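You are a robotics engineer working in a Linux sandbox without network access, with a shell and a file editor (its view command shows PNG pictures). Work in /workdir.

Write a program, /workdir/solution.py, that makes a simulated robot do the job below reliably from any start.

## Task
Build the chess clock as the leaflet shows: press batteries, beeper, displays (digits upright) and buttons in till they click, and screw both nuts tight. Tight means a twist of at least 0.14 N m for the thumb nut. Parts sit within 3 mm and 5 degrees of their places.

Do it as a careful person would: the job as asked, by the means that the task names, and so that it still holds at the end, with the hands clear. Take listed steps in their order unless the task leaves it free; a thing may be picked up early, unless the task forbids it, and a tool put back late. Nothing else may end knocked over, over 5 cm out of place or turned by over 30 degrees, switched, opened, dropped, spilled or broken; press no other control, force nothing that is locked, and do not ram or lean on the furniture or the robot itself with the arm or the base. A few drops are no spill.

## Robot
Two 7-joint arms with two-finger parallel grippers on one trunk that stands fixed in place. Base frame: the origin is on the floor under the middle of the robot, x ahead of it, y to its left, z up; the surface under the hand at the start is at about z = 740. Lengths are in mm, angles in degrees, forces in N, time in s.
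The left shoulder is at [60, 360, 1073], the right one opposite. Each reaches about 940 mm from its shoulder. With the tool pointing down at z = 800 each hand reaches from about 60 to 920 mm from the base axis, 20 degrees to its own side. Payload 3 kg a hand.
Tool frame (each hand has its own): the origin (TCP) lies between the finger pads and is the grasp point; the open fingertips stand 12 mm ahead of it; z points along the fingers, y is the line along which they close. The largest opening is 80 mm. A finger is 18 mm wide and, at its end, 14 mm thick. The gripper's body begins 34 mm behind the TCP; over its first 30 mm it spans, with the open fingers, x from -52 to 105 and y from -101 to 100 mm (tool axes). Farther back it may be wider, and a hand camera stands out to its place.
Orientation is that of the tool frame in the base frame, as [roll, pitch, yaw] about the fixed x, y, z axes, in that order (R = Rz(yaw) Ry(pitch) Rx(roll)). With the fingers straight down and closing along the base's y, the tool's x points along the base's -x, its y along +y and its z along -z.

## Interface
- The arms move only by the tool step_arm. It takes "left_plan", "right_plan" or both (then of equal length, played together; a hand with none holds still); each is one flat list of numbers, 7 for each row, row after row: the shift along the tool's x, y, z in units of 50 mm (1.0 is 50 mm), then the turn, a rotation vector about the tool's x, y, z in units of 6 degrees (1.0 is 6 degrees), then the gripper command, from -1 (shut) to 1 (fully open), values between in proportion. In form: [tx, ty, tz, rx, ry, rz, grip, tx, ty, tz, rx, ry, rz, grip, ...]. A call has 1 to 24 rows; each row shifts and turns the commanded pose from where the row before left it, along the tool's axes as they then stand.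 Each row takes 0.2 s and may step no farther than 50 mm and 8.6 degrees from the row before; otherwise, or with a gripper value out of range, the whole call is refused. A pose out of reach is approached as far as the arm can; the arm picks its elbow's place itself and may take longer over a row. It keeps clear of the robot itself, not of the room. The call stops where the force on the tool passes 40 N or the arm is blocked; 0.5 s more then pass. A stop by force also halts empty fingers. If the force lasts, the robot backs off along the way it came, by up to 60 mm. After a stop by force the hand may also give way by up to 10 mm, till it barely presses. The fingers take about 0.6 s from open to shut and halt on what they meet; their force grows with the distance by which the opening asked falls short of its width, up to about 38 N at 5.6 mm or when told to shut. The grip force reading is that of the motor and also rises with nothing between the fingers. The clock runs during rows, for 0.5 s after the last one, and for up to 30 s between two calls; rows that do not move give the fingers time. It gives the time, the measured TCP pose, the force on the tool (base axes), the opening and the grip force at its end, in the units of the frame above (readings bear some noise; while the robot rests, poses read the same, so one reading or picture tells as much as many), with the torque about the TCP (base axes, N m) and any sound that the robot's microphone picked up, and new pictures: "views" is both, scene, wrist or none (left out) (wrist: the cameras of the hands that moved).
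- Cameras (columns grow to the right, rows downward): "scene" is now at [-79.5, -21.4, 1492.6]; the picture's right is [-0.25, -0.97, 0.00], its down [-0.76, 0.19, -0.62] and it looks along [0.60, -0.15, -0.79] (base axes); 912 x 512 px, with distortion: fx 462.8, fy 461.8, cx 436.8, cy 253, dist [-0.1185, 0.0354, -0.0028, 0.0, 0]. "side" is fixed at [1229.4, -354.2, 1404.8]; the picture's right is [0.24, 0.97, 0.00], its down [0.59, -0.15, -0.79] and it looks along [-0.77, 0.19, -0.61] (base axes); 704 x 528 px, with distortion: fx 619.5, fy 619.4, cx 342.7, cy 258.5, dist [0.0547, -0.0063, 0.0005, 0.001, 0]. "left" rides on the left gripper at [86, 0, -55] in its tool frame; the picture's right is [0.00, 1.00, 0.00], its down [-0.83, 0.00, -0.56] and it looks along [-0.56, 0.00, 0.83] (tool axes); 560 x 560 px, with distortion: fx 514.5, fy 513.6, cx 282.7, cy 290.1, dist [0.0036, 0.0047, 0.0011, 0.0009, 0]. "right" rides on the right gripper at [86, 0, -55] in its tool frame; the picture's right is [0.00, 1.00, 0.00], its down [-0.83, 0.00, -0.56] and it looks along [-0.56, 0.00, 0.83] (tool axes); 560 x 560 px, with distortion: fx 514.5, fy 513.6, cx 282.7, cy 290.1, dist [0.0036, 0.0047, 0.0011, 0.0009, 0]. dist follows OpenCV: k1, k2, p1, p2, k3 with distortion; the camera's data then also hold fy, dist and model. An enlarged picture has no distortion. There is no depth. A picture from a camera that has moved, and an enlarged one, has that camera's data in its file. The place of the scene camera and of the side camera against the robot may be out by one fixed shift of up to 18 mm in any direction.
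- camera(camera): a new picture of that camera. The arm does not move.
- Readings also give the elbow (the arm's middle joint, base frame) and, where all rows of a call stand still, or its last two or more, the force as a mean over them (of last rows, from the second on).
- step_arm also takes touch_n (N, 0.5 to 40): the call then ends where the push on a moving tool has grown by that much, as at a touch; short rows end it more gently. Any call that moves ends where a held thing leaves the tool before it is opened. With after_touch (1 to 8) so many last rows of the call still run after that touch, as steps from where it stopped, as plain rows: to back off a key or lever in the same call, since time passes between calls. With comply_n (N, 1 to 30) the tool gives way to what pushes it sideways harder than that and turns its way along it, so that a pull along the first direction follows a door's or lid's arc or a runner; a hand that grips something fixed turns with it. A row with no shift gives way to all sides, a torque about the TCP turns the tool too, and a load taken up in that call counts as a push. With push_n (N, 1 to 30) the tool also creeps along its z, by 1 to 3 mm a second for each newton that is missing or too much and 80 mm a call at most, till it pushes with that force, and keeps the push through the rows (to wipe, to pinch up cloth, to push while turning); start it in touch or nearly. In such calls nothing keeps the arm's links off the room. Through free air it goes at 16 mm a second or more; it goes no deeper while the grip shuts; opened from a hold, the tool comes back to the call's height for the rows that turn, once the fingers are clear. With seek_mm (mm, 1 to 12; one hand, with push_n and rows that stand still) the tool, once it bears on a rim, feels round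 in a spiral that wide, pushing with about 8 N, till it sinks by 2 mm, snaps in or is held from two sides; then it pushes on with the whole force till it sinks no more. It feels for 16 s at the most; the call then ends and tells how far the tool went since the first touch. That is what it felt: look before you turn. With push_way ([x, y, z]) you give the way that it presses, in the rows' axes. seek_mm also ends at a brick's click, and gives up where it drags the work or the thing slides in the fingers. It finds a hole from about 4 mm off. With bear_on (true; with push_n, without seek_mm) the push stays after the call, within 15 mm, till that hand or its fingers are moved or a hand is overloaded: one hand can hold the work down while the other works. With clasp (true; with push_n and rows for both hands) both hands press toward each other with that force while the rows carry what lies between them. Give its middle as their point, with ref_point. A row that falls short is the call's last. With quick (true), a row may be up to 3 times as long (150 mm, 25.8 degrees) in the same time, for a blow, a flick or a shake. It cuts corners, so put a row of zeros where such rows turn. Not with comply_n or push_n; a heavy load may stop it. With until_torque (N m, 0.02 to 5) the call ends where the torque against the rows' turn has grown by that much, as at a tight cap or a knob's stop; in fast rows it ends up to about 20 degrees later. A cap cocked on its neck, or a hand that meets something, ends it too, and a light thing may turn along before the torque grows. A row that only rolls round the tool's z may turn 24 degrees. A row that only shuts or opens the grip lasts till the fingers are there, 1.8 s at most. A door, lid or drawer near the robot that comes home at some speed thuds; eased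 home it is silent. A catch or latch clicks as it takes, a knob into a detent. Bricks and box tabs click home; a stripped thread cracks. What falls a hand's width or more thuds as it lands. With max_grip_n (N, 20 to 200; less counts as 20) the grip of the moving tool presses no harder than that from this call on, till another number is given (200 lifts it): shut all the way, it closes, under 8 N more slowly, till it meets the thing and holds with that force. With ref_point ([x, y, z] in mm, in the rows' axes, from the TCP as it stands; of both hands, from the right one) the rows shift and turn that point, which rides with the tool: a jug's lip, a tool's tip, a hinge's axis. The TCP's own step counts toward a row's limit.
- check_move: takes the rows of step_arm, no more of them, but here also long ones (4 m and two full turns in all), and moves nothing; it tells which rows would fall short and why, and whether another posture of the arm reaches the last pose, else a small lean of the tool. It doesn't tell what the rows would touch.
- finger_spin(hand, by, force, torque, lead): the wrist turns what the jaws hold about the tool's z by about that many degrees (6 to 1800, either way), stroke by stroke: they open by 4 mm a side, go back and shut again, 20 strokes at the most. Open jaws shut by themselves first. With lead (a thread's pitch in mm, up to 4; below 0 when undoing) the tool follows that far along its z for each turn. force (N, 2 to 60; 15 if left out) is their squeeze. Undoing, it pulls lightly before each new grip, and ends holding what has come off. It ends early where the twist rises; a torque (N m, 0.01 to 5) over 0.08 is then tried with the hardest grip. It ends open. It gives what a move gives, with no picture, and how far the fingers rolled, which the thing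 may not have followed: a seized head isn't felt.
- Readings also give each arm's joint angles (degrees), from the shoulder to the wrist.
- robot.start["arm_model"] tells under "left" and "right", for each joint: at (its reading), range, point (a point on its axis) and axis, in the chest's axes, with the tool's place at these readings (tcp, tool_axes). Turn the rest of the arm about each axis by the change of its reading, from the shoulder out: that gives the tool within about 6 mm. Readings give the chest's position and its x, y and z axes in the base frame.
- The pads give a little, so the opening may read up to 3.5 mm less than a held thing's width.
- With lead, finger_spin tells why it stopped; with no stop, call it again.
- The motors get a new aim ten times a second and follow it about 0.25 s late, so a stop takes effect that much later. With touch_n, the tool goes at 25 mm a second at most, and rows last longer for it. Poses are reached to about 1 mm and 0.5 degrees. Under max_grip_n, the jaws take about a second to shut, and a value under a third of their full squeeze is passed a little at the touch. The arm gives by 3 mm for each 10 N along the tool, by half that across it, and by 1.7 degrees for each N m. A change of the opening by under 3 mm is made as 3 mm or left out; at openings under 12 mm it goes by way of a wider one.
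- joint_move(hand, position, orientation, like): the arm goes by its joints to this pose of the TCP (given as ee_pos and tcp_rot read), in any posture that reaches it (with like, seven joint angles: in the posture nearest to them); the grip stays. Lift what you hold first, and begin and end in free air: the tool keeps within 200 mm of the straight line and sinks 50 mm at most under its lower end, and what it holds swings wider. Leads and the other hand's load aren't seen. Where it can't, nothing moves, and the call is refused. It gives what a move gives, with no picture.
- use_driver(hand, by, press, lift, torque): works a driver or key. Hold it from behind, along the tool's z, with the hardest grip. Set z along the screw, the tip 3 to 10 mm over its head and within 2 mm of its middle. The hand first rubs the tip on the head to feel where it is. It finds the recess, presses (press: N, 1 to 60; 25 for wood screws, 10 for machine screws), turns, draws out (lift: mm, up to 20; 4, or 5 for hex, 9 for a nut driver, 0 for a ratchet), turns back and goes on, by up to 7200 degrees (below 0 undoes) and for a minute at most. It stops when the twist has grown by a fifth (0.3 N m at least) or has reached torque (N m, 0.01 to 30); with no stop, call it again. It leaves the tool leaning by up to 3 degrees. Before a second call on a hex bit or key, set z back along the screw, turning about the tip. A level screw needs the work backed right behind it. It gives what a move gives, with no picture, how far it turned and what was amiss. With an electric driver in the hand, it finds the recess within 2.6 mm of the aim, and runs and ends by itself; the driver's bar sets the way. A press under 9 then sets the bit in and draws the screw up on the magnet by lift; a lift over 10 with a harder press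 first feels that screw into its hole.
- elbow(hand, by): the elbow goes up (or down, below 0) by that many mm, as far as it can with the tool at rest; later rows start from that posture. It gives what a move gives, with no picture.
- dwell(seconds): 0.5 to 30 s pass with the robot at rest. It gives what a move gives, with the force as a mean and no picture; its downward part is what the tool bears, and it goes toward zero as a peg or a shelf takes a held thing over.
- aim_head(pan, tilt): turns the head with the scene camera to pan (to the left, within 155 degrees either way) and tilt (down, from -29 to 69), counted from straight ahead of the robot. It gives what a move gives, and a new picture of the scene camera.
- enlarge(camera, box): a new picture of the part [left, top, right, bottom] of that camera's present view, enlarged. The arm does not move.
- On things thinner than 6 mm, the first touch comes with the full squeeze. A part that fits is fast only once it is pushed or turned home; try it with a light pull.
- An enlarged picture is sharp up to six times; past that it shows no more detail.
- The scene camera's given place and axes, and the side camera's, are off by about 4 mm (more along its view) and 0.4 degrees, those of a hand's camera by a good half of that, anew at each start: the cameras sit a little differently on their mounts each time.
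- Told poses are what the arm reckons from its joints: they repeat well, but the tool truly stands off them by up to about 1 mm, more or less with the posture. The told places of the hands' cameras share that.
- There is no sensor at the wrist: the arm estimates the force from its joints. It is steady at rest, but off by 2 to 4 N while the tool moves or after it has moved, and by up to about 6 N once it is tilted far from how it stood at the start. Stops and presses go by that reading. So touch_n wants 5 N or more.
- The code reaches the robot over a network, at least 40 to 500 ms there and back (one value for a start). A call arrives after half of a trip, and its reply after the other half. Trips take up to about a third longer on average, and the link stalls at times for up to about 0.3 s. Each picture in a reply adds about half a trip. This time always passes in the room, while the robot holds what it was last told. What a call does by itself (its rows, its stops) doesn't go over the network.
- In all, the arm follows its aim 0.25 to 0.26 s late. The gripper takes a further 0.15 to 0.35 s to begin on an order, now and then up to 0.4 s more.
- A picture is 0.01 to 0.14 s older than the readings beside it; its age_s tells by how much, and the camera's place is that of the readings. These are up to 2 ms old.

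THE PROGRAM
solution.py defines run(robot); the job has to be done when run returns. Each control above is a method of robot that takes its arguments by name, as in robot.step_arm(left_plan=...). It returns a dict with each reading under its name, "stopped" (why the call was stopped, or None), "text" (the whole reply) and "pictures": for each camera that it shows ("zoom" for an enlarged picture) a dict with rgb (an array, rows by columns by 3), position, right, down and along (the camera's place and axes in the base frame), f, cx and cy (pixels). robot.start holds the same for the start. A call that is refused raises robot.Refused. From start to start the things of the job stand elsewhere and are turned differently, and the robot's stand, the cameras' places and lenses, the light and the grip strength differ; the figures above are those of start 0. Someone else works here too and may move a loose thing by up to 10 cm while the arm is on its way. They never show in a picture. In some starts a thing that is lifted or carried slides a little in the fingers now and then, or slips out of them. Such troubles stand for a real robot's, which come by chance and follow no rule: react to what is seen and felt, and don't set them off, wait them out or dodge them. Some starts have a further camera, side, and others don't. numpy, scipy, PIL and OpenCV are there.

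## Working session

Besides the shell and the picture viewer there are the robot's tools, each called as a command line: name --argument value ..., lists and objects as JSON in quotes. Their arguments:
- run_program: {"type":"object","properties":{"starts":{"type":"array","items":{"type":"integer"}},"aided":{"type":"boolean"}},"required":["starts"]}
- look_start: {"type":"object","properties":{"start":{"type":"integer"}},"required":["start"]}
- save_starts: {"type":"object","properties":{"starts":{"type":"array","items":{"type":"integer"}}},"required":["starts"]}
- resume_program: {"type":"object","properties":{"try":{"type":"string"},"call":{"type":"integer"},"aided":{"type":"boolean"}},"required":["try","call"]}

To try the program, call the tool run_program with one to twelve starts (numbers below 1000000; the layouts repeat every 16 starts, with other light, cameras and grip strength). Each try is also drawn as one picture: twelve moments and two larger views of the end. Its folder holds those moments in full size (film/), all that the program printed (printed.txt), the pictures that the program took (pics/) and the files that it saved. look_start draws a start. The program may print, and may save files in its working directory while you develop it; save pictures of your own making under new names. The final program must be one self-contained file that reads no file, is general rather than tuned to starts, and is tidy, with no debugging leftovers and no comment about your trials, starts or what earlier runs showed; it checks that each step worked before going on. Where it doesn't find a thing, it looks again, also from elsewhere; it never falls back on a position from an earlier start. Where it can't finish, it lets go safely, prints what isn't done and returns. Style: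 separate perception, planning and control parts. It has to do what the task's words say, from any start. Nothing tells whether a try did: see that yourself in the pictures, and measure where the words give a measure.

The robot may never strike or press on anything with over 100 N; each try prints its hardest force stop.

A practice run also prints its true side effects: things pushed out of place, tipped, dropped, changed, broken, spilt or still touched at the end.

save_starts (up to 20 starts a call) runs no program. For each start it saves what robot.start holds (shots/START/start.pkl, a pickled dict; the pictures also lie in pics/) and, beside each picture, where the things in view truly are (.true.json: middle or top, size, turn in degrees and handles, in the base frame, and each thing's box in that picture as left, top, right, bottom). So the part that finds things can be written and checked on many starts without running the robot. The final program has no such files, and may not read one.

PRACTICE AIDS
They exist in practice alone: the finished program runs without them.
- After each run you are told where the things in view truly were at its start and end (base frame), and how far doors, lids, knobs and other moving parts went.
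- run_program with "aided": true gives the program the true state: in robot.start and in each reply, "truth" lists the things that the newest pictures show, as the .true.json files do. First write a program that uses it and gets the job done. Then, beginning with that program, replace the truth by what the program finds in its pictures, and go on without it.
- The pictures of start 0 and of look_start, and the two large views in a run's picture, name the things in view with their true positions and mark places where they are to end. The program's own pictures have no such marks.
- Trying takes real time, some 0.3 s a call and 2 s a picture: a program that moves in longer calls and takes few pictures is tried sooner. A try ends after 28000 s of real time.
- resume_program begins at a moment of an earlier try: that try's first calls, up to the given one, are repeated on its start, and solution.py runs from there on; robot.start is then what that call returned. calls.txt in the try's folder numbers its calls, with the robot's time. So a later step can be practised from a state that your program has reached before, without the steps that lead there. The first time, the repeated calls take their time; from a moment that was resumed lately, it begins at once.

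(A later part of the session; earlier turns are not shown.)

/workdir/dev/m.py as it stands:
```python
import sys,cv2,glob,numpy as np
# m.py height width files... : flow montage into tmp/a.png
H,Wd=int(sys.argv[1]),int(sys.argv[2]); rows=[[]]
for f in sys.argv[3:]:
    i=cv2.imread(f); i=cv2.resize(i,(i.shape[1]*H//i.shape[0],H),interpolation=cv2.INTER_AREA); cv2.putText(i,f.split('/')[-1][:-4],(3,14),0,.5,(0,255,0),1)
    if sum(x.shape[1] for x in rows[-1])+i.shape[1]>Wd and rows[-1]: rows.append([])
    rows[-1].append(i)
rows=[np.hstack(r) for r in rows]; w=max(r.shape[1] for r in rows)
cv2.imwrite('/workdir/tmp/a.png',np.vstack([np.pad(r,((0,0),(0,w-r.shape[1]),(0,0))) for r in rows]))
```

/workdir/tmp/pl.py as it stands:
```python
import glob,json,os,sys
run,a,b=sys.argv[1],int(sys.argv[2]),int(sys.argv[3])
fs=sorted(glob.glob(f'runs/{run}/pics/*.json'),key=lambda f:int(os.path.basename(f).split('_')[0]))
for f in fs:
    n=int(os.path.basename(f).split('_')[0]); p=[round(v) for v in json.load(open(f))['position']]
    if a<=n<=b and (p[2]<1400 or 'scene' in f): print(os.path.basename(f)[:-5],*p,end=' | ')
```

```bash
cd /workdir && python tmp/pl.py 063_start2041 745 1040 | cut -c1-200 | head -80; ls runs/063_start2041 runs/063_start2041/film; sed -n 745,860p runs/063_start2041/calls.txt | tr '\n' ';' | cut -c1-4000
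```

```text
750_zoom 757 -233 957 | 752_zoom 710 -251 957 | 754_zoom 804 -215 957 | 757_zoom 757 -226 874 | 766_zoom 589 -36 868 | 773_zoom 590 -34 867 | 781_zoom 550 -42 867 | 790_scene -72 -10 1500 | 805_zoom 5
runs/063_start2041:
calls.txt
film
film.png
pics
printed.txt
solution.py

runs/063_start2041/film:
00_0s.png
01_60s.png
02_144s.png
03_206s.png
04_319s.png
05_431s.png
06_666s.png
07_911s.png
08_1116s.png
09_1228s.png
10_1495s.png
11_1635s.png
745 1228.7 s enlarge;746 1228.8 s enlarge;747 1228.8 s enlarge;748 1228.9 s enlarge;749 1229.0 s enlarge;750 1229.1 s enlarge;751 1229.2 s enlarge;752 1229.3 s enlarge;753 1229.4 s enlarge;754 1229.5 s enlarge;755 1249.1 s step_arm;756 1250.8 s step_arm;757 1250.8 s enlarge;758 1252.1 s step_arm;759 1252.1 s enlarge;760 1253.3 s step_arm;761 1253.3 s enlarge;762 1255.6 s step_arm;763 1256.6 s step_arm;764 1256.6 s enlarge;765 1257.9 s step_arm;766 1259.6 s step_arm;767 1261.4 s step_arm;768 1262.9 s step_arm;769 1264.1 s step_arm;770 1265.4 s step_arm;771 1268.5 s step_arm;772 1269.5 s step_arm;773 1269.5 s enlarge;774 1273.5 s step_arm;775 1274.4 s step_arm;776 1275.2 s step_arm;777 1275.2 s enlarge;778 1276.4 s step_arm;779 1276.4 s enlarge;780 1277.2 s step_arm;781 1277.3 s enlarge;782 1279.0 s step_arm;783 1280.8 s step_arm;784 1282.3 s step_arm;785 1283.5 s step_arm;786 1284.6 s step_arm;787 1286.1 s step_arm;788 1287.6 s step_arm;789 1288.5 s step_arm;790 1306.1 s step_arm;791 1307.1 s step_arm;792 1309.5 s joint_move;793 1310.6 s step_arm;794 1313.5 s step_arm;795 1314.4 s step_arm;796 1314.5 s enlarge;797 1315.8 s step_arm;798 1319.2 s step_arm;799 1320.4 s step_arm;800 1321.9 s step_arm;801 1326.8 s step_arm;802 1327.7 s step_arm;803 1329.5 s joint_move;804 1330.7 s step_arm;805 1334.6 s step_arm;806 1335.6 s step_arm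;807 1335.7 s enlarge;808 1336.8 s step_arm;809 1336.8 s enlarge;810 1338.0 s step_arm;811 1338.1 s enlarge;812 1340.7 s step_arm;813 1341.7 s step_arm;814 1341.7 s enlarge;815 1343.5 s step_arm;816 1345.2 s step_arm;817 1346.8 s step_arm;818 1348.4 s step_arm;819 1349.7 s step_arm;820 1351.1 s step_arm;821 1354.5 s step_arm;822 1356.4 s step_arm;823 1358.0 s dwell;824 1361.9 s step_arm;825 1362.9 s step_arm;826 1364.0 s aim_head;827 1364.0 s enlarge;828 1364.1 s enlarge;829 1364.2 s enlarge;830 1364.3 s enlarge;831 1364.4 s enlarge;832 1364.5 s enlarge;833 1364.6 s enlarge;834 1364.7 s enlarge;835 1364.8 s enlarge;836 1364.9 s enlarge;837 1365.0 s enlarge;838 1365.1 s enlarge;839 1380.7 s step_arm;840 1381.8 s step_arm;841 1381.9 s camera;842 1386.3 s step_arm;843 1387.2 s step_arm;844 1387.3 s camera;845 1390.5 s step_arm;846 1391.5 s step_arm;847 1391.5 s camera;848 1400.9 s step_arm;849 1402.6 s step_arm;850 1409.2 s step_arm;851 1410.9 s step_arm;852 1410.9 s enlarge;853 1412.2 s step_arm;854 1412.2 s enlarge;855 1413.2 s step_arm;856 1413.3 s enlarge;857 1415.7 s dwell;858 1421.2 s step_arm;859 1422.9 s step_arm;860 1423.9 s aim_head;
```

```bash
cd /workdir && cat src/66_fitter*
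```

```text
class Fitter:
    """Puts the part that a hand holds into its place in the clock."""

    AROUND = list(itertools.product(range(-4, 5), repeat=2))
    ALONG = [(0, 0), (1, 0), (-1, 0), (2, 0), (-2, 0), (3, 0), (-3, 0)]
    TRIES = 21
    PITCH = 0.8                             # of the nuts' thread
    TWISTS = (0.35, 0.28, 0.22, 0.22, 0.2)  # N m; well over the 0.14 asked for, as the reading is noisy

    def __init__(self, crew, inspector, handler):
        self.crew, self.inspector, self.handler, self.world = crew, inspector, handler, crew.world
        self.clicked = set()

    def placement(self, arm, slot):
        placement = self.crew.planner().placement(arm, arm.load, slot)
        if placement is None:
            raise Setback(f"the {slot.name} cannot be put in as it is held")
        return placement.pose

    def check_load(self, arm, slot):
        """Measures how the load sits in the fingers, and makes sure that it can still go in so."""
        if self.inspector.check_load(arm):
            self.placement(arm, slot)

    def align(self, arm, slot):
        """Brings the load over its slot; returns its place and the case's frame."""
        clock = self.world.clock
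        place = self.placement(arm, slot)
        lookout = self.crew.planner().clock_lookout(arm, arm.load.tool_for(clock.pose @ place), clock.pose(place.p))
        if lookout is None:
            raise Setback("there is no room to look at the clock")
        self.crew.travel(arm, lookout)
        self.check_load(arm, slot)
        views = self.inspector.find_clock(arm)
        tool = arm.load.tool_for(clock.pose @ place)
        arm.move(tool.lifted(90), tool.lifted(slot.entry + 20))
        self.check_load(arm, slot)
        return place, self.world.guided_frame(self.inspector.find_clock(arm, views), slot.base)

    def lower(self, arm, slot, tool, frame):
        """Lets the load down into its guides; where it meets their rims, it tries round the deepest spot so far."""
        spots, deepest, least = list(self.ALONG if slot.kind is BATTERY else self.AROUND), (0, 0), np.inf
        arm.glide(tool.lifted(slot.entry + 2.5), -Z_AXIS)
        for attempt in range(min(len(spots), self.TRIES)):
            spot = spots.pop(int(np.linalg.norm(np.subtract(spots, deepest), axis=1).argmin()))
            if attempt:
                beside = tool.shifted(0.7 * frame.R @ [*spot, 0]).lifted(arm.height_over(tool))
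                arm.move(arm.aim.lifted(5), beside.lifted(5), beside.lifted(2), shift=1.5)
            arm.feel(-(arm.height_over(tool) + 3.5) * Z_AXIS, 6, 1.2)
            if arm.height_over(tool) < slot.catch:
                return
            if arm.height_over(tool) < least - 1.5:
                deepest, least = spot, arm.height_over(tool)
        raise Setback(f"the {slot.name} does not go in")

    def press(self, arm, slot, forces):
        """Presses harder and harder till the part clicks."""
        for force in forces:
            if not self.crew.link.clicks:
                with contextlib.suppress(Setback):
                    arm.feel(-(slot.catch + 2 + force / 2) * Z_AXIS, force, 1.0)
        if self.crew.link.clicks:
            self.clicked.add(slot)

    def spin(self, arm):
        """Gives the nut between the fingers three turns and leaves it; tells whether it has come down."""
        stopped = arm.command("finger_spin", None, hand=arm.name, by=1080, force=15, torque=0.2, lead=self.PITCH)
        arm.load, arm.opening = None, max(arm.width, 28)
        arm.move(arm.aim.lifted(25), shift=6)
        return arm.expect(stopped, "twist")

    def insert(self, arm, slot):
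        """Puts the load in and lets go of it."""
        place, frame = self.align(arm, slot)
        self.crew.link.clicks = 0
        self.lower(arm, slot, arm.load.tool_for(frame @ place), frame)
        self.world.seat(slot, place)
        if slot.kind is NUT:
            self.spin(arm)
            return
        if slot.kind in CLICKING:
            self.press(arm, slot, (12, 20, 28))
        self.handler.release(arm)

    def reach_for(self, slot, height, opening):
        """Brings a hand to a height over a seated part's top, by a new picture; returns its arm."""
        clock, point = self.world.clock, slot.top + height * Z_AXIS
        arm = self.crew.bring_over(clock.pose(point), opening, 50)
        self.inspector.find_clock(arm)
        self.handler.reach_in(arm, Pose(clock.pose(point), arm.aim.R), 15)
        return arm

    def settle(self, slot):
        """Makes sure that a part sits in its place, and presses it home if it has not clicked yet."""
        if slot not in self.clicked and not self.inspector.check_seat(slot):
            self.world.seat(slot, None)
            raise Setback(f"the {slot.name} does not sit in its place")
        if slot.kind in CLICKING and slot not in self.clicked:
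            arm = self.reach_for(slot, FINGERTIP + slot.catch + 1, 0)
            self.crew.link.clicks = 0
            self.press(arm, slot, (20, 28, 34))
            arm.move(arm.pose.lifted(25), shift=6)
            if slot not in self.clicked:
                self.world.seat(slot, None)
                raise Setback(f"the {slot.name} does not click")

    def tighten(self, slot):
        """Screws a nut down and gives it a last twist, bearing on it so that the clock does not turn."""
        if not any(self.spin(self.reach_for(slot, 6.8, 30)) for _ in range(6)):
            raise Setback(f"the {slot.name} does not come down")
        for torque in self.TWISTS:
            arm = self.reach_for(slot, 4.3, 30)
            arm.set_opening(0)
            gripped = arm.width > 16
            rows = [arm.aim @ flat_pose([0, 0, 0], angle) for angle in range(3, 31, 3)]
            stopped = arm.play(rows, until_torque=torque, push_n=12) if gripped else ""
            arm.aim = arm.pose
            self.handler.release(arm, 11)
            if arm.expect(stopped, "torque"):
                return
        raise Setback(f"the {slot.name} does not get tight")
```

```bash
cd /workdir && ls runs/063_start2041/pics | grep png | awk -F_ '$1>=700' | tr '\n' ' ' | cut -c1-4000; P=runs/063_start2041/pics; python dev/m.py 1100 1650 $P/757_zoom.png $P/766_zoom.png $P/773_zoom.png $P/781_zoom.png $P/805_zoom.png $P/812_zoom.png
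```

```text
1000_zoom.png 1001_zoom.png 1002_zoom.png 1003_zoom.png 1004_zoom.png 1005_zoom.png 1006_zoom.png 1007_zoom.png 1008_zoom.png 1009_zoom.png 1012_zoom.png 1016_scene.png 1017_zoom.png 1018_zoom.png 1019_zoom.png 1020_zoom.png 1021_zoom.png 1022_zoom.png 1023_zoom.png 1024_zoom.png 1025_zoom.png 1026_zoom.png 1027_zoom.png 1028_zoom.png 1032_zoom.png 702_left.png 705_left.png 710_right.png 713_right.png 716_zoom.png 718_zoom.png 720_zoom.png 723_zoom.png 735_scene.png 736_zoom.png 737_zoom.png 738_zoom.png 739_zoom.png 740_zoom.png 741_zoom.png 742_zoom.png 743_zoom.png 744_zoom.png 745_zoom.png 746_zoom.png 747_zoom.png 750_zoom.png 752_zoom.png 754_zoom.png 757_zoom.png 766_zoom.png 773_zoom.png 781_zoom.png 790_scene.png 791_zoom.png 792_zoom.png 793_zoom.png 794_zoom.png 795_zoom.png 796_zoom.png 797_zoom.png 798_zoom.png 799_zoom.png 800_zoom.png 801_zoom.png 802_zoom.png 805_zoom.png 807_zoom.png 809_zoom.png 812_zoom.png 821_zoom.png 825_zoom.png 827_zoom.png 829_zoom.png 845_zoom.png 856_zoom.png 858_zoom.png 860_zoom.png 863_zoom.png 875_scene.png 876_zoom.png 877_zoom.png 878_zoom.png 879_zoom.png 880_zoom.png 881_zoom.png 882_zoom.png 883_zoom.png 884_zoom.png 885_zoom.png 886_zoom.png 887_zoom.png 890_right.png 893_right.png 896_right.png 901_zoom.png 903_zoom.png 905_zoom.png 909_scene.png 910_zoom.png 911_zoom.png 912_zoom.png 913_zoom.png 914_zoom.png 915_zoom.png 916_zoom.png 917_zoom.png 918_zoom.png 919_zoom.png 920_zoom.png 921_zoom.png 924_right.png 927_right.png 933_zoom.png 935_zoom.png 937_zoom.png 949_scene.png 950_zoom.png 951_zoom.png 952_zoom.png 953_zoom.png 954_zoom.png 955_zoom.png 956_zoom.png 957_zoom.png 958_zoom.png 959_zoom.png 960_zoom.png 961_zoom.png 964_left.png 967_left.png 970_left.png 973_left.png 978_right.png 981_right.png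 984_zoom.png 986_zoom.png 988_zoom.png 997_scene.png 998_zoom.png 999_zoom.png 
```

View /workdir/tmp/a.png

```text
read_image /workdir/tmp/a.png failed: ret.returncode=1, ret.stderr=b'convert: the picture is 1100x6600 pixels; each side may be at most 4096\n'
```

```bash
cd /workdir && cat dev/m.py; cat tmp/pl.py; P=runs/063_start2041/pics; python dev/m.py 500 1600 $P/757_zoom.png $P/766_zoom.png $P/773_zoom.png $P/781_zoom.png $P/805_zoom.png $P/812_zoom.png
```

```text
import sys,cv2,glob,numpy as np
# m.py height width files... : flow montage into tmp/a.png
H,Wd=int(sys.argv[1]),int(sys.argv[2]); rows=[[]]
for f in sys.argv[3:]:
    i=cv2.imread(f); i=cv2.resize(i,(i.shape[1]*H//i.shape[0],H),interpolation=cv2.INTER_AREA); cv2.putText(i,f.split('/')[-1][:-4],(3,14),0,.5,(0,255,0),1)
    if sum(x.shape[1] for x in rows[-1])+i.shape[1]>Wd and rows[-1]: rows.append([])
    rows[-1].append(i)
rows=[np.hstack(r) for r in rows]; w=max(r.shape[1] for r in rows)
cv2.imwrite('/workdir/tmp/a.png',np.vstack([np.pad(r,((0,0),(0,w-r.shape[1]),(0,0))) for r in rows]))
import glob,json,os,sys
run,a,b=sys.argv[1],int(sys.argv[2]),int(sys.argv[3])
fs=sorted(glob.glob(f'runs/{run}/pics/*.json'),key=lambda f:int(os.path.basename(f).split('_')[0]))
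for f in fs:
    n=int(os.path.basename(f).split('_')[0]); p=[round(v) for v in json.load(open(f))['position']]
    if a<=n<=b and (p[2]<1400 or 'scene' in f): print(os.path.basename(f)[:-5],*p,end=' | ')
```

View /workdir/tmp/a.png

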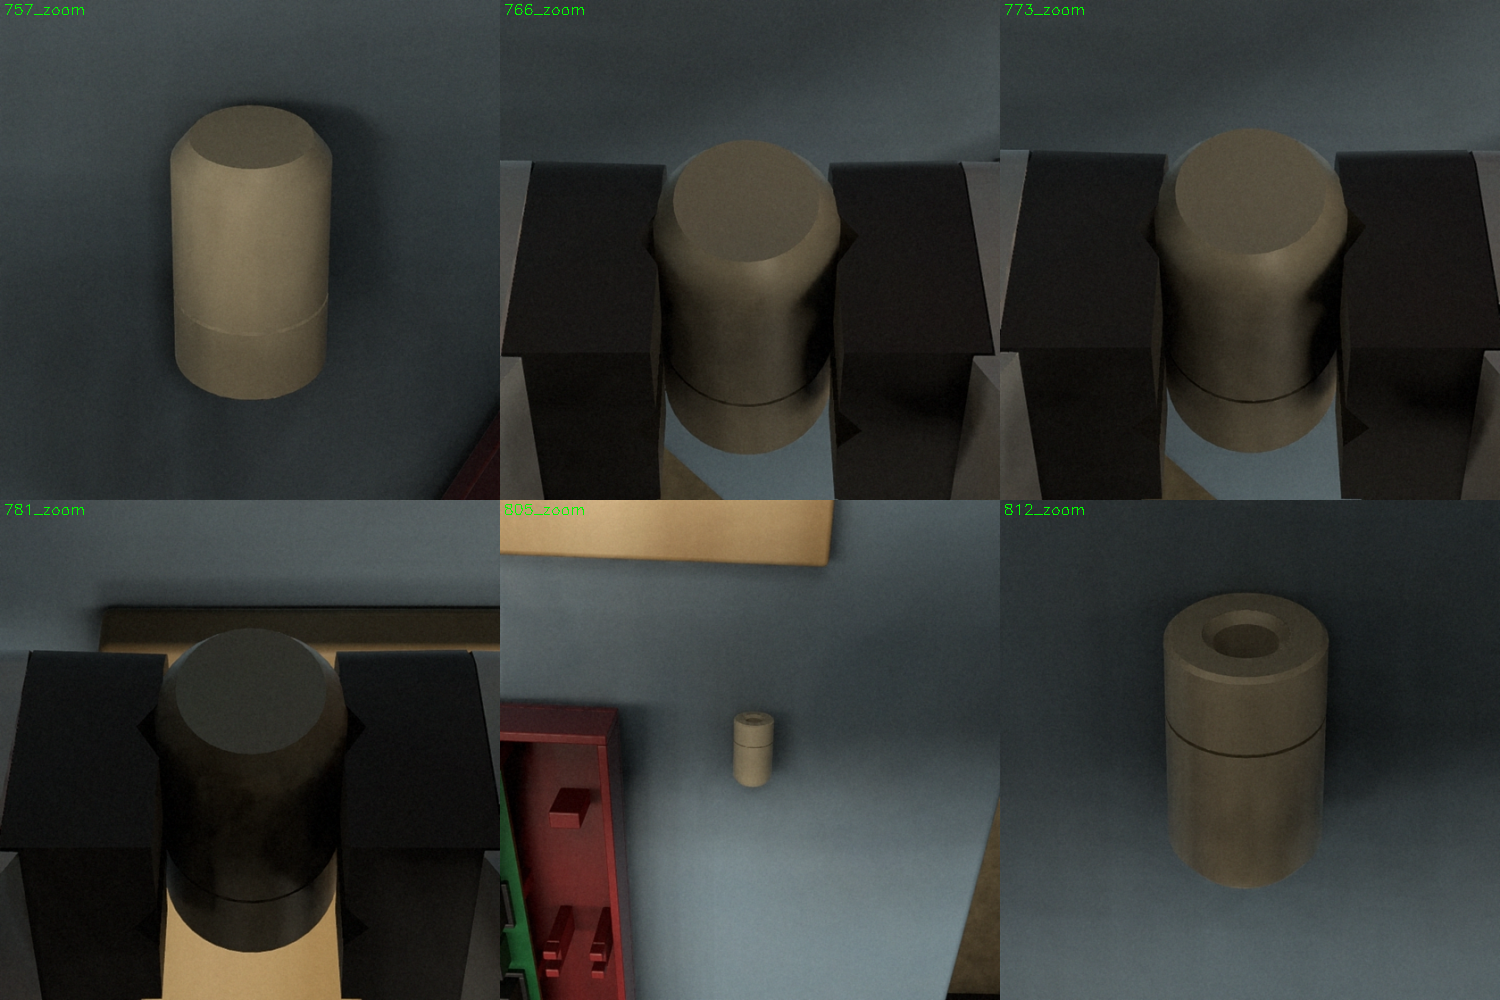

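```bash
cd /workdir && P=runs/063_start2041/pics; python dev/m.py 620 2300 $P/735_scene.png $P/790_scene.png runs/063_start2041/film/09_1228s.png runs/063_start2041/film/11_1635s.png; python tmp/pl.py 063_start2041 745 1040; sed -n 690,742p runs/063_start2041/calls.txt | tr '\n' ';'; cat $P/766_zoom.json $P/773_zoom.json $P/781_zoom.json | tr -d ' \n'
```

```text
750_zoom 757 -233 957 | 752_zoom 710 -251 957 | 754_zoom 804 -215 957 | 757_zoom 757 -226 874 | 766_zoom 589 -36 868 | 773_zoom 590 -34 867 | 781_zoom 550 -42 867 | 790_scene -72 -10 1500 | 805_zoom 554 -223 959 | 807_zoom 504 -225 958 | 809_zoom 605 -222 958 | 812_zoom 551 -222 873 | 821_zoom 560 -99 803 | 825_zoom 596 172 864 | 827_zoom 526 172 864 | 829_zoom 561 171 863 | 845_zoom 549 -54 880 | 856_zoom 521 -169 986 | 858_zoom 486 -133 986 | 860_zoom 558 -205 985 | 863_zoom 509 -180 904 | 875_scene -72 -10 1500 | 890_right 476 -441 1059 | 893_right 740 -443 1059 | 896_right 649 -59 1085 | 901_zoom 784 -11 960 | 903_zoom 784 -11 960 | 905_zoom 752 28 959 | 909_scene -72 -10 1500 | 924_right 477 -3 1060 | 927_right 737 3 1059 | 933_zoom 785 -11 959 | 935_zoom 817 -49 958 | 937_zoom 753 28 959 | 949_scene -72 -10 1500 | 964_left 478 223 1059 | 967_left 741 222 1058 | 970_left 477 441 1058 | 973_left 740 444 1058 | 978_right 476 -222 1060 | 981_right 741 -224 1060 | 984_zoom 656 -124 960 | 986_zoom 624 -85 961 | 988_zoom 687 -162 960 | 997_scene -72 -10 1500 | 1012_zoom 774 -114 985 | 1016_scene -72 -10 1500 | 1032_zoom 775 -113 986 | 690 1123.3 s enlarge;691 1123.4 s enlarge;692 1123.5 s enlarge;693 1123.5 s enlarge;694 1123.6 s enlarge;695 1123.7 s enlarge;696 1123.8 s enlarge;697 1123.9 s enlarge;698 1124.0 s enlarge;699 1124.1 s enlarge;700 1124.2 s enlarge;701 1142.8 s step_arm;702 1143.8 s step_arm;703 1143.8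 s enlarge;704 1145.4 s step_arm;705 1145.4 s enlarge;706 1146.6 s step_arm;707 1146.7 s enlarge;708 1149.4 s step_arm;709 1150.3 s step_arm;710 1150.4 s enlarge;711 1152.1 s step_arm;712 1153.8 s step_arm;713 1155.4 s step_arm;714 1157.0 s step_arm;715 1158.3 s step_arm;716 1159.6 s step_arm;717 1173.6 s step_arm;718 1174.5 s step_arm;719 1174.6 s enlarge;720 1175.9 s step_arm;721 1179.1 s step_arm;722 1180.7 s dwell;723 1188.7 s step_arm;724 1189.7 s step_arm;725 1189.7 s enlarge;726 1191.0 s step_arm;727 1194.2 s step_arm;728 1195.8 s dwell;729 1201.2 s step_arm;730 1206.6 s step_arm;731 1208.9 s step_arm;732 1209.9 s step_arm;733 1210.0 s enlarge;734 1211.2 s step_arm;735 1214.6 s step_arm;736 1216.1 s step_arm;737 1217.6 s step_arm;738 1222.5 s step_arm;739 1223.5 s step_arm;740 1226.2 s joint_move;741 1227.3 s step_arm;742 1228.4 s aim_head;{"position":[589.0,-36.1,867.7],"right":[0.866,-0.5001,-0.0029],"down":[-0.4109,-0.7149,0.5658],"along":[-0.285,-0.4888,-0.8246],"f":1511.8,"cx":279.2,"cy":-232.0,"age_s":0.017}{"position":[589.5,-34.4,866.8],"right":[0.8653,-0.5012,0.0034],"down":[-0.4143,-0.7113,0.5679],"along":[-0.2821,-0.4928,-0.8231],"f":1558.6,"cx":283.6,"cy":-257.0,"age_s":0.036}{"position":[550.2,-42.0,867.1],"right":[1.0,0.0011,0.0016],"down":[-0.0001,-0.8242,0.5664],"along":[0.002,-0.5664,-0.8242],"f":1558.6,"cx":283.6,"cy":-257.0,"age_s":0.023}
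```

View /workdir/tmp/a.png

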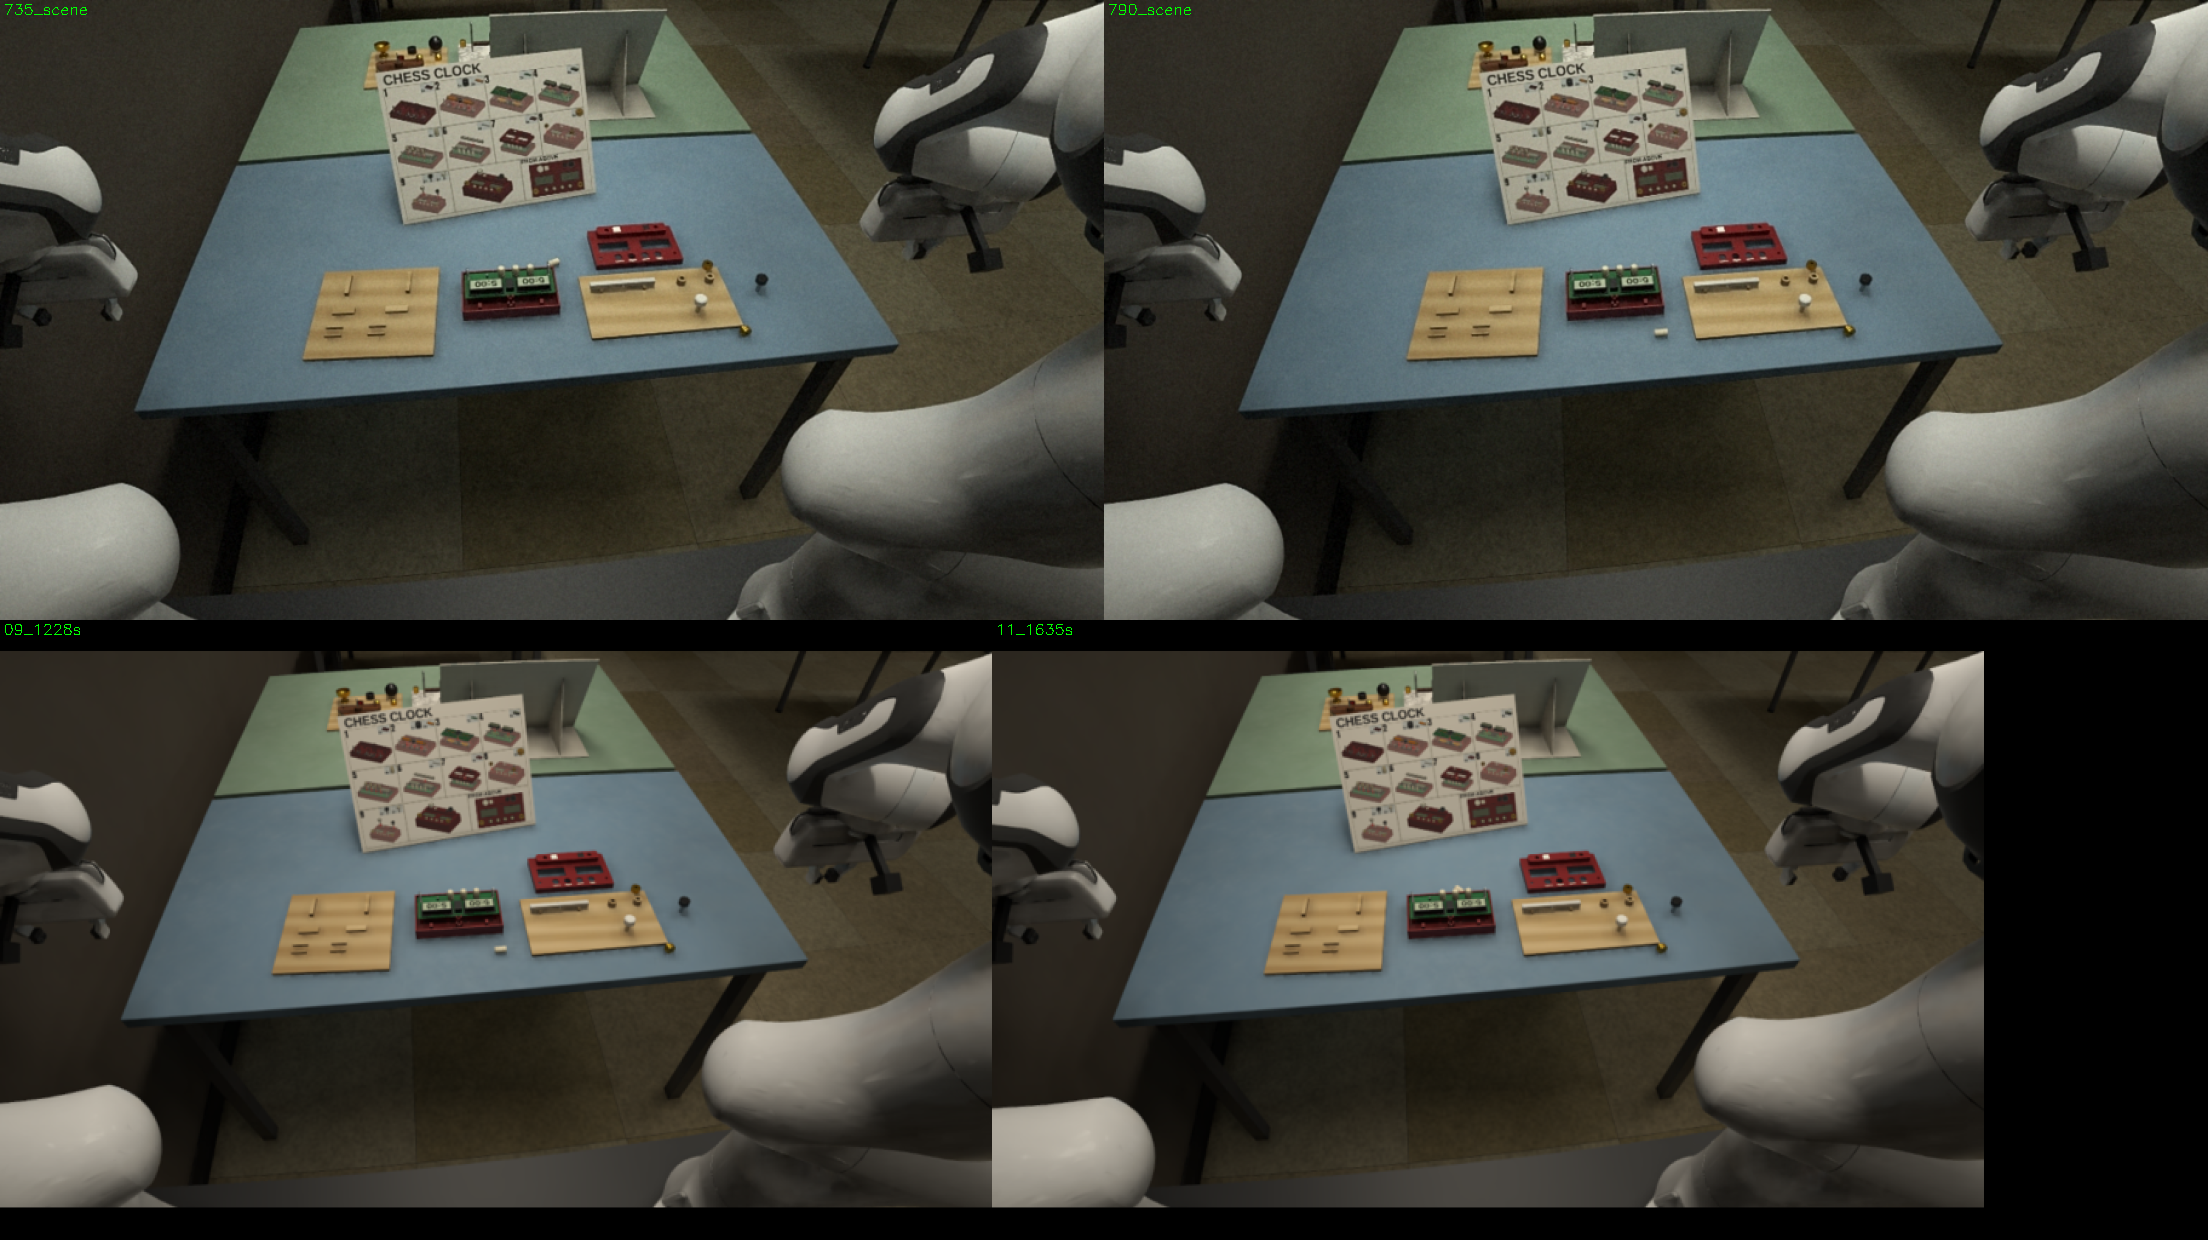

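```bash
cd /workdir && cat src/54_planner*
```

```text
FAR_APART = 12.0


def gap_between(one, other):
    """The distance between two (shape, pose) pairs, up to FAR_APART; below zero where they overlap."""
    gap = FAR_APART
    for (shape, pose), (solid, solid_pose) in ((one, other), (other, one)):
        points = (solid_pose.inverse() @ pose)(shape.probes)
        low, high = solid.bounds
        points = points[((points > low - gap) & (points < high + gap)).all(1)]
        if len(points):
            gap = min(gap, solid.distance(points).min())
    return gap


def crowding(gap):
    return np.inf if gap < 0.4 else max(12 / (gap + 0.6) - 1, 0)


def viewing_pose(arm, point, yaw, lean, distance):
    """The tool pose that puts the point in the middle of the hand camera's picture."""
    axes = tool_axes(yaw, lean)
    return Pose(np.asarray(point, float) - axes @ arm.mount([0, 0, distance]), axes)


class Choice:
    """An option of the planner, with its cost."""

    def __init__(self, cost, **details):
        self.cost = cost
        vars(self).update(details)


def cheapest(choices):
    return min((choice for choice in choices if choice and choice.cost < np.inf),
               key=lambda choice: choice.cost, default=None)


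class Planner:
    """Chooses grasps and poses by clearance and reach; it holds for the world as it now is."""

    DETOUR = 20.0                           # the cost of having to set a part down on the way

    def __init__(self, world, arms, lenient=False):
        self.world, self.arms, self.lenient = world, arms, lenient
        self.placements = {}

    def other(self, arm):
        return next(other for other in self.arms if other is not arm)

    def nearest_arm(self, point):
        return min(self.arms, key=lambda arm: np.linalg.norm(point - arm.kinematics.shoulder))

    def slots_in_reach(self):
        places = self.world.clock.pose([slot.pose.p for slot in SLOTS])
        return all(np.linalg.norm((place - self.nearest_arm(place).kinematics.shoulder)[:2]) < 765 for place in places)

    def crowding_of(self, body, skipped=()):
        """The cost of a (shape, pose) pair's nearness to the table and to what lies on it."""
        shape, pose = body
        points = pose(shape.probes)
        if points[:, 2].min() < TABLE_Z + 0.6:
            return np.inf
        cost, low, high = 0.0, points.min(0) - 30, points.max(0) + 30
        for thing in self.world.others(*skipped):
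            outline = thing.outline
            if (outline.max(0) > low).all() and (outline.min(0) < high).all():
                doubt = 0.0 if self.lenient and thing.kind is not LEAFLET else thing.doubt
                gap = gap_between(body, (thing.kind.shape, thing.pose.lifted(-doubt)))
                cost += crowding(gap if gap == FAR_APART else gap - doubt)
        return min(cost, 60.0) if self.lenient else cost

    def reach(self, arm, tool):
        """The cost of an arm's posture, and of its being far over on the other arm's side."""
        return arm.kinematics.effort(tool) + max(-arm.side * tool.p[1] - 150, 0) / 20

    def stance(self, arm, tool, opening, skipped=()):
        """The cost of having the hand at that pose."""
        cost = self.crowding_of((hand_shape(opening), tool), skipped)
        return cost + self.reach(arm, tool) if cost < np.inf else cost

    def hazard(self, start, end):
        """The cost of carrying a part over the clock or along the table's edge, where a fall would do most harm."""
        points = np.linspace(start, end, 16)
        in_clock = (np.abs(self.world.clock.pose.inverse()(points)) < CASE.shape.bounds[1] + 15)[:, :2].all(1)
        over_edge = [cv2.pointPolygonTest(self.world.outline, point[:2], True) < 50 for point in points]
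        risky = in_clock | over_edge
        return risky.mean() * np.linalg.norm((end - start)[:2]) / 30 + risky[-1]

    def repetition(self, arm, thing, tool):
        """The cost of trying what has failed before."""
        return sum(5 + 3 * (pick.arm is arm) + 6 * (np.linalg.norm(tool.offset_from(pick.tool)) < 20)
                   for pick in self.world.mishaps_at(thing))

    def placement(self, arm, load, slot):
        """The best pose in the case's frame in which the arm can put its load into the slot."""
        key = arm.name, slot.name, tuple(np.round(np.r_[load.pose.p, load.pose.R.ravel()], 2) + 0.0)
        if key not in self.placements:
            clock, options = self.world.clock, []
            for pose in slot.variants:
                tool = load.tool_for(pose)
                if angle_between(tool.R[:, 2], -Z_AXIS) < (4 if slot.kind is NUT else 30):
                    cost = crowding(gap_between((hand_shape(load.width + 3), tool), (clock.kind.shape, Pose())))
                    if cost < np.inf:
                        cost += self.stance(arm, clock.pose @ tool, load.width + 3, [clock, load.thing])
                    options.append(Choice(cost, pose=pose))
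            self.placements[key] = cheapest(options)
        return self.placements[key]

    def taking(self, giver, load):
        """The grasp by which the other hand can take a part from its top, in a posture that its wrist allows."""
        top, options = load.pose.R[:, 2], []
        if load.kind not in TURNABLE or top[0] > 0.3 or top[2] < -0.3:
            return None
        for grasp in GRASPS[load.kind]:
            tool = load.pose @ grasp.pose
            crosswise = not load.kind.round and giver.side * tool.R[1, 0] < -0.99
            if grasp.pose.R[2, 2] < -0.999 and (tool.R[1, 1] < -0.99 or crosswise):
                gap = gap_between((hand_shape(load.width), Pose()), (hand_shape(grasp.width + 8 * crosswise), tool))
                options.append(Choice(grasp.cost + crowding(gap - 0.5), grasp=grasp, tool=tool))
        return cheapest(options)

    def meeting(self, giver):
        """Where the giver is to hold out its load."""
        taking = self.taking(giver, giver.load)
        lean = -angle_between(taking.tool.R[:, 2], Z_AXIS) / 2
        options = []
        for x, y, height in itertools.product((560, 500, 620), (0, -120, 120), (85, 130, 170)):
            tool = Pose([x, y, TABLE_Z + height], tool_axes(-90 * giver.side, lean))
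            tool = tool.lifted(max(TABLE_Z + 100 - wrist_bottom(tool), 0))
            options.append(Choice(height / 30 + abs(y) / 120 + self.hazard(giver.aim.p, tool.p)
                                  + self.stance(giver, tool, 30)
                                  + self.stance(self.other(giver), tool @ taking.tool, 30)
                                  + self.stance(self.other(giver), (tool @ taking.tool).advanced(-80), 30), tool=tool))
        return cheapest(options)

    def onward(self, arm, load, slot):
        """The cost of getting a load from the hand into the slot."""
        direct = self.placement(arm, load, slot)
        if direct:
            return min(direct.cost, self.DETOUR)
        taking = self.taking(arm, load)
        if taking:
            taken = Load(load.thing, taking.grasp.pose.inverse(), taking.grasp.width)
            placement = self.placement(self.other(arm), taken, slot)
            return min(taking.cost + (placement.cost if placement else np.inf), self.DETOUR)
        return self.DETOUR + 5

    def pick(self, thing, slot=None, arms=None):
        """The best arm, grasp and opening for a thing that is bound for the slot, if for any."""
        best = None
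        pose = thing.kind.rolled(thing.pose)
        for grasp in sorted(GRASPS[thing.kind], key=lambda grasp: grasp.cost):
            if best and grasp.cost + 2 > best.cost:
                break
            tool = pose @ grasp.pose
            if angle_between(tool.R[:, 2], -Z_AXIS) > 36:
                continue
            opened = cheapest(Choice(extra + self.crowding_of((hand_shape(grasp.width + spare), tool), [thing]),
                                     opening=grasp.width + spare) for spare, extra in ((8, 0), (4.5, 2)))
            for arm in (arms or self.arms) if opened else ():
                cost = grasp.cost + opened.cost + self.reach(arm, tool) + self.repetition(arm, thing, tool)
                if cost < (best.cost if best else np.inf):
                    load = Load(thing, grasp.pose.inverse(), grasp.width)
                    cost += self.onward(arm, load, slot) if slot else 0
                    option = Choice(cost, thing=thing, arm=arm, grasp=grasp, tool=tool, opening=opened.opening)
                    best = cheapest([best, option])
        return best

    def staging(self, kind, poses, slot):
        """Those of the poses from which a part can be taken on to the slot, the handiest first."""
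        picks = filter(None, (self.pick(Thing(kind, pose), slot) for pose in poses))
        return [pick.thing.pose for pick in sorted(picks, key=lambda pick: pick.cost)]

    def without(self, thing):
        """A planner for the world as it would be without that thing."""
        cleared = copy.copy(self.world)
        cleared.things = self.world.others(thing)
        return Planner(cleared, self.arms)

    def blocker(self, thing):
        """The loose part that alone keeps the fingers from a thing, if it can itself be picked up."""
        near = [other for other in self.world.others(thing) if other.distance(thing.centre)[0] < 120]
        for other in () if self.pick(thing) else near:
            if other.kind in PARTS and self.without(other).pick(thing) and self.pick(other):
                return other
        return None

    def upright_at(self, point, opening, yaw, arms=None):
        """The handiest arm and pose, with the fingers down and square to the yaw, at a point."""
        poses = [Pose(point, tool_axes(yaw + quarter)) for quarter in range(0, 360, 90)]
        return cheapest(Choice(self.stance(arm, pose, opening) + np.linalg.norm(pose.offset_from(arm.aim)) / 60,
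                               arm=arm, pose=pose) for arm in arms or self.arms for pose in poses)

    def vantage(self, point):
        """An arm and a pose from which its camera looks as steeply as may be down at a point."""
        options = []
        for arm, yaw, lean in itertools.product(self.arms, (0, -90, 90), (34, 20, 5)):
            pose = viewing_pose(arm, point, heading(point - arm.kinematics.shoulder) + yaw, lean, 320)
            options.append(Choice(self.stance(arm, pose, 80) - lean / 4, arm=arm, pose=pose))
        return cheapest(options)

    def way_out(self, arm, thing):
        """A shift that takes a thing from its neighbours and towards the arm, if possible to where a grasp fits."""
        def gap(shift):
            body = thing.kind.shape, thing.pose.shifted(shift).lifted(3)
            return min(gap_between(body, other.screen) for other in self.world.others(thing))

        options, present = [], gap(np.zeros(3))
        for length, angle in itertools.product((14, 28), range(0, 360, 30)):
            shift = length * level(self.world.clock.pose.yaw + angle)
            gaps = [gap(share * shift) for share in (0.3, 0.65, 1)]
            reach = np.linalg.norm(thing.centre + shift - arm.kinematics.shoulder)
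            if min(gaps) > min(present, 1.5) - 0.5:
                options.append(Choice(reach / 20 - gaps[-1], shift=shift))
        shifts = [option.shift for option in sorted(options, key=lambda option: option.cost)[:6]]
        for shift in shifts:
            if self.without(thing).pick(Thing(thing.kind, thing.pose.shifted(shift), thing.doubt)):
                return shift
        return shifts[0] if shifts else np.zeros(3)

    def extent(self, arm, pose):
        """Points on the hand and its load, with the tool at that pose."""
        points = pose(hand_shape(80).probes)
        if arm.load:
            points = np.vstack([points, (pose @ arm.load.pose)(arm.load.kind.shape.probes)])
        return points

    def overhead(self, arm, pose):
        """The pose, raised over all that lies about and drawn back from the leaflet."""
        skyline = max((thing.outline[:, 2].max() for thing in self.world.things if thing.kind is not LEAFLET),
                      default=TABLE_Z + 150)
        lowest = min(self.extent(arm, pose)[:, 2].min(), wrist_bottom(pose))
        pose = pose.lifted(max(max(skyline, TABLE_Z + 50) + 20 - lowest, 0))
        for leaflet in self.world.of_kind(LEAFLET):
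            normal = leaflet.pose.R[:, 2]
            ahead = (pose.p - leaflet.pose.p) @ normal
            pose = pose.shifted(unit(normal * [1, 1, 0]) * max(125 - ahead, 0) / np.linalg.norm(normal[:2]))
        return pose

    def leeway_below(self, arm, pose):
        """How far the tool may sink from that pose, with the hand and its load still clear of what is under them."""
        points = self.extent(arm, pose)
        gaps = [points[:, 2] - TABLE_Z - 22, [wrist_bottom(pose) - TABLE_Z - 58]]
        for thing in self.world.things:
            if thing.kind is LEAFLET:
                gaps.append((thing.pose.inverse()(points)[:, 2] - 25) / thing.pose.R[2, 2])
            else:
                low, high = thing.outline.min(0), thing.outline.max(0)
                over = ((points > low - 25) & (points < high + 25))[:, :2].all(1)
                gaps.append(points[over, 2] - high[2])
        return max(np.concatenate(gaps).min() - 12, 0)

    def skimming(self, arm, way):
        """The same way, but as low as is safe, and no lower than the hand is now."""
        poses = subdivided(way, 20, 8)
        heights = [max(pose.p[2] - self.leeway_below(arm, pose), arm.aim.p[2]) for pose in poses]
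        return [pose.lifted(max(heights[max(index - 1, 0):index + 2]) - pose.p[2]) for index, pose in enumerate(poses)]

    def route(self, arm, goal, joints):
        """Poses that lead over everything to the goal, turning the way that the joints allow.

        A small part is carried low, as it would bounce and roll far if it fell from a height.
        """
        start, end = self.overhead(arm, arm.aim), self.overhead(arm, goal)
        change = joints - arm.joints
        count = int(np.abs(change).max() / 30) + 1
        between = [Pose(start.towards(end, share).p, arm.kinematics.chain(arm.joints + change * share)[2].R)
                   for share in np.arange(1, count) / count]
        way = [arm.aim.lifted(start.p[2] - arm.aim.p[2]), start, *(self.overhead(arm, pose) for pose in between),
               end, goal.lifted(end.p[2] - goal.p[2])]
        return [*(self.skimming(arm, way) if arm.load and not arm.load.kind.large else way), goal]

    def lookout(self, arm, tool, backs):
        """A free pose at one of these distances back from the tool's; near the trunk it leans in from farther out."""
        across = level(heading(tool.p - arm.kinematics.shoulder) + 90)
        poses = (Pose(tool.p, turn(lean * across) @ tool.R).advanced(-back) for lean in (0, 12, 24) for back in backs)
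        return next((pose for pose in poses if self.stance(arm, pose, 40) < 25), None)

    def both_sides(self, arm, pose):
        """Free poses to either side of this one, for pictures that give depth."""
        sides = [pose.shifted(pose.R[:, 1] * shift) for shift in (50, -50)]
        return [side if self.stance(arm, side, 80) < 25 else pose for side in sides]

    def clock_lookout(self, arm, tool, point):
        """A pose near the tool's from which the camera sees much of the clock past the load."""
        clock, options = self.world.clock, []
        points = clock.pose(clock.kind.shape.points[::3])
        weights = np.exp(-np.linalg.norm(points - point, axis=1) / 80)
        for back, x, y in itertools.product((90, 130), (0, -45, -90), (0, -60, 60, -100, 100)):
            pose = (tool @ Pose([x, y, 0])).lifted(back)
            seen = weights @ arm.preview(pose).shows(points) / weights.sum()
            cost = np.linalg.norm(pose.p - tool.p) / 60 + self.hazard(arm.aim.p, pose.p)
            options.append(Choice(cost - 10 * seen + 20 * max(0.4 - seen, 0), pose=pose))
        for option in sorted(options, key=lambda option: option.cost):
            if self.stance(arm, option.pose, 40) < 25:
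                return option.pose
        return None


class FloorPlan:
    """The table from above, as a grid, for finding room on it."""

    PITCH, ORIGIN, SIZE = 5.0, np.array([300.0, -750.0]), (130, 300)
    ELBOW_ROOM = 30                         # to be kept free of parts round the case

    def __init__(self, world, arms):
        self.world = world
        self.places = self.ORIGIN + self.PITCH * np.stack(np.indices(self.SIZE), -1)
        self.shoulders = {arm.name: arm.kinematics.shoulder[:2] for arm in arms}

    def covered(self, outlines):
        mask = np.zeros(self.SIZE, np.uint8)
        for outline in outlines:
            cells = np.round((outline[:, :2] - self.ORIGIN) / self.PITCH).astype(np.int32)
            cv2.fillConvexPoly(mask, cv2.convexHull(np.ascontiguousarray(cells[:, ::-1])), 1)
        return mask

    def room(self, outlines, footprint):
        """For each place, the gap that a footprint there leaves to the outlines and the table's edge."""
        free = self.covered([self.world.outline]) & (1 - self.covered(outlines))
        distance = cv2.distanceTransform(free, cv2.DIST_L2, 5) * self.PITCH
        kernel = self.covered([footprint[:, :2] + self.ORIGIN + 22 * self.PITCH])[:45, :45]
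        kernel[22, 22] = 1
        return cv2.erode(distance, kernel)

    def stretch(self, names, points):
        """For each place, how far points that go with it lie beyond the easy reach of these arms."""
        spans = [np.linalg.norm(self.places + point[:2] - self.shoulders[name], axis=-1)
                 for name in names for point in points]
        return np.max([np.maximum(span - 745, 400 - span) for span in spans], axis=0).clip(0)

    def best_places(self, costs, poses, count):
        """The cheapest few poses, given a map of costs for each pose about the origin."""
        costs = np.array(costs)[:, ::2, ::2]
        order = np.unravel_index(np.argsort(costs, axis=None)[:count], costs.shape)
        return [poses[index].shifted([*self.places[2 * row, 2 * column], TABLE_Z])
                for index, row, column in zip(*order) if costs[index, row, column] < np.inf]

    def spots(self, arm, thing, rest, kept_free=()):
        """Good poses in which the arm might set a thing down, the best first."""
        outlines = [other.outline for other in self.world.others(thing)] + list(kept_free)
        middle, poses, costs = np.zeros((1, 3)), [], []
        remoteness = (self.stretch([arm.name], middle) + self.stretch(self.shoulders, middle) / 30
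                      + np.linalg.norm(self.places - thing.pose.p[:2], axis=-1) / 100)
        brink = np.maximum(80 - self.room([], middle), 0) / 10
        for yaw in range(0, 360, 30):
            poses.append(flat_pose([0, 0, 0], yaw) @ rest)
            room = self.room(outlines, poses[-1](thing.kind.shape.corners))
            cost = np.where(room < 10, np.inf, np.maximum(40 - room, 0))
            costs.append(cost + remoteness + brink + abs(wrap(yaw - 90, 180)) / 20)
        return self.best_places(costs, poses, 400)

    def site(self):
        """Where the case had best stand: within reach of both arms, with little to clear away."""
        clock = self.world.clock
        small = [thing for thing in self.world.of_kind(*PARTS) if thing.kind.span < 100]
        fixed = [thing.outline for thing in self.world.others(clock, *small)]
        poses, costs = [], []
        for change in range(-90, 91, 15):
            poses.append(flat_pose([0, 0, 0], clock.pose.yaw + change))
            footprint = poses[-1](CASE.shape.corners)
            room = self.room(fixed, footprint)
            cost = np.where(room < 10, np.inf, np.maximum(20 - room, 0)) + abs(change) / 15
            cost += self.stretch(self.shoulders, poses[-1]([slot.pose.p for slot in SLOTS]))
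            cost += np.linalg.norm(self.places - clock.pose.p[:2], axis=-1) / 50
            costs.append(cost + sum(8 * (self.room([thing.outline], footprint) < self.ELBOW_ROOM) for thing in small))
        return self.best_places(costs, poses, 1)
```

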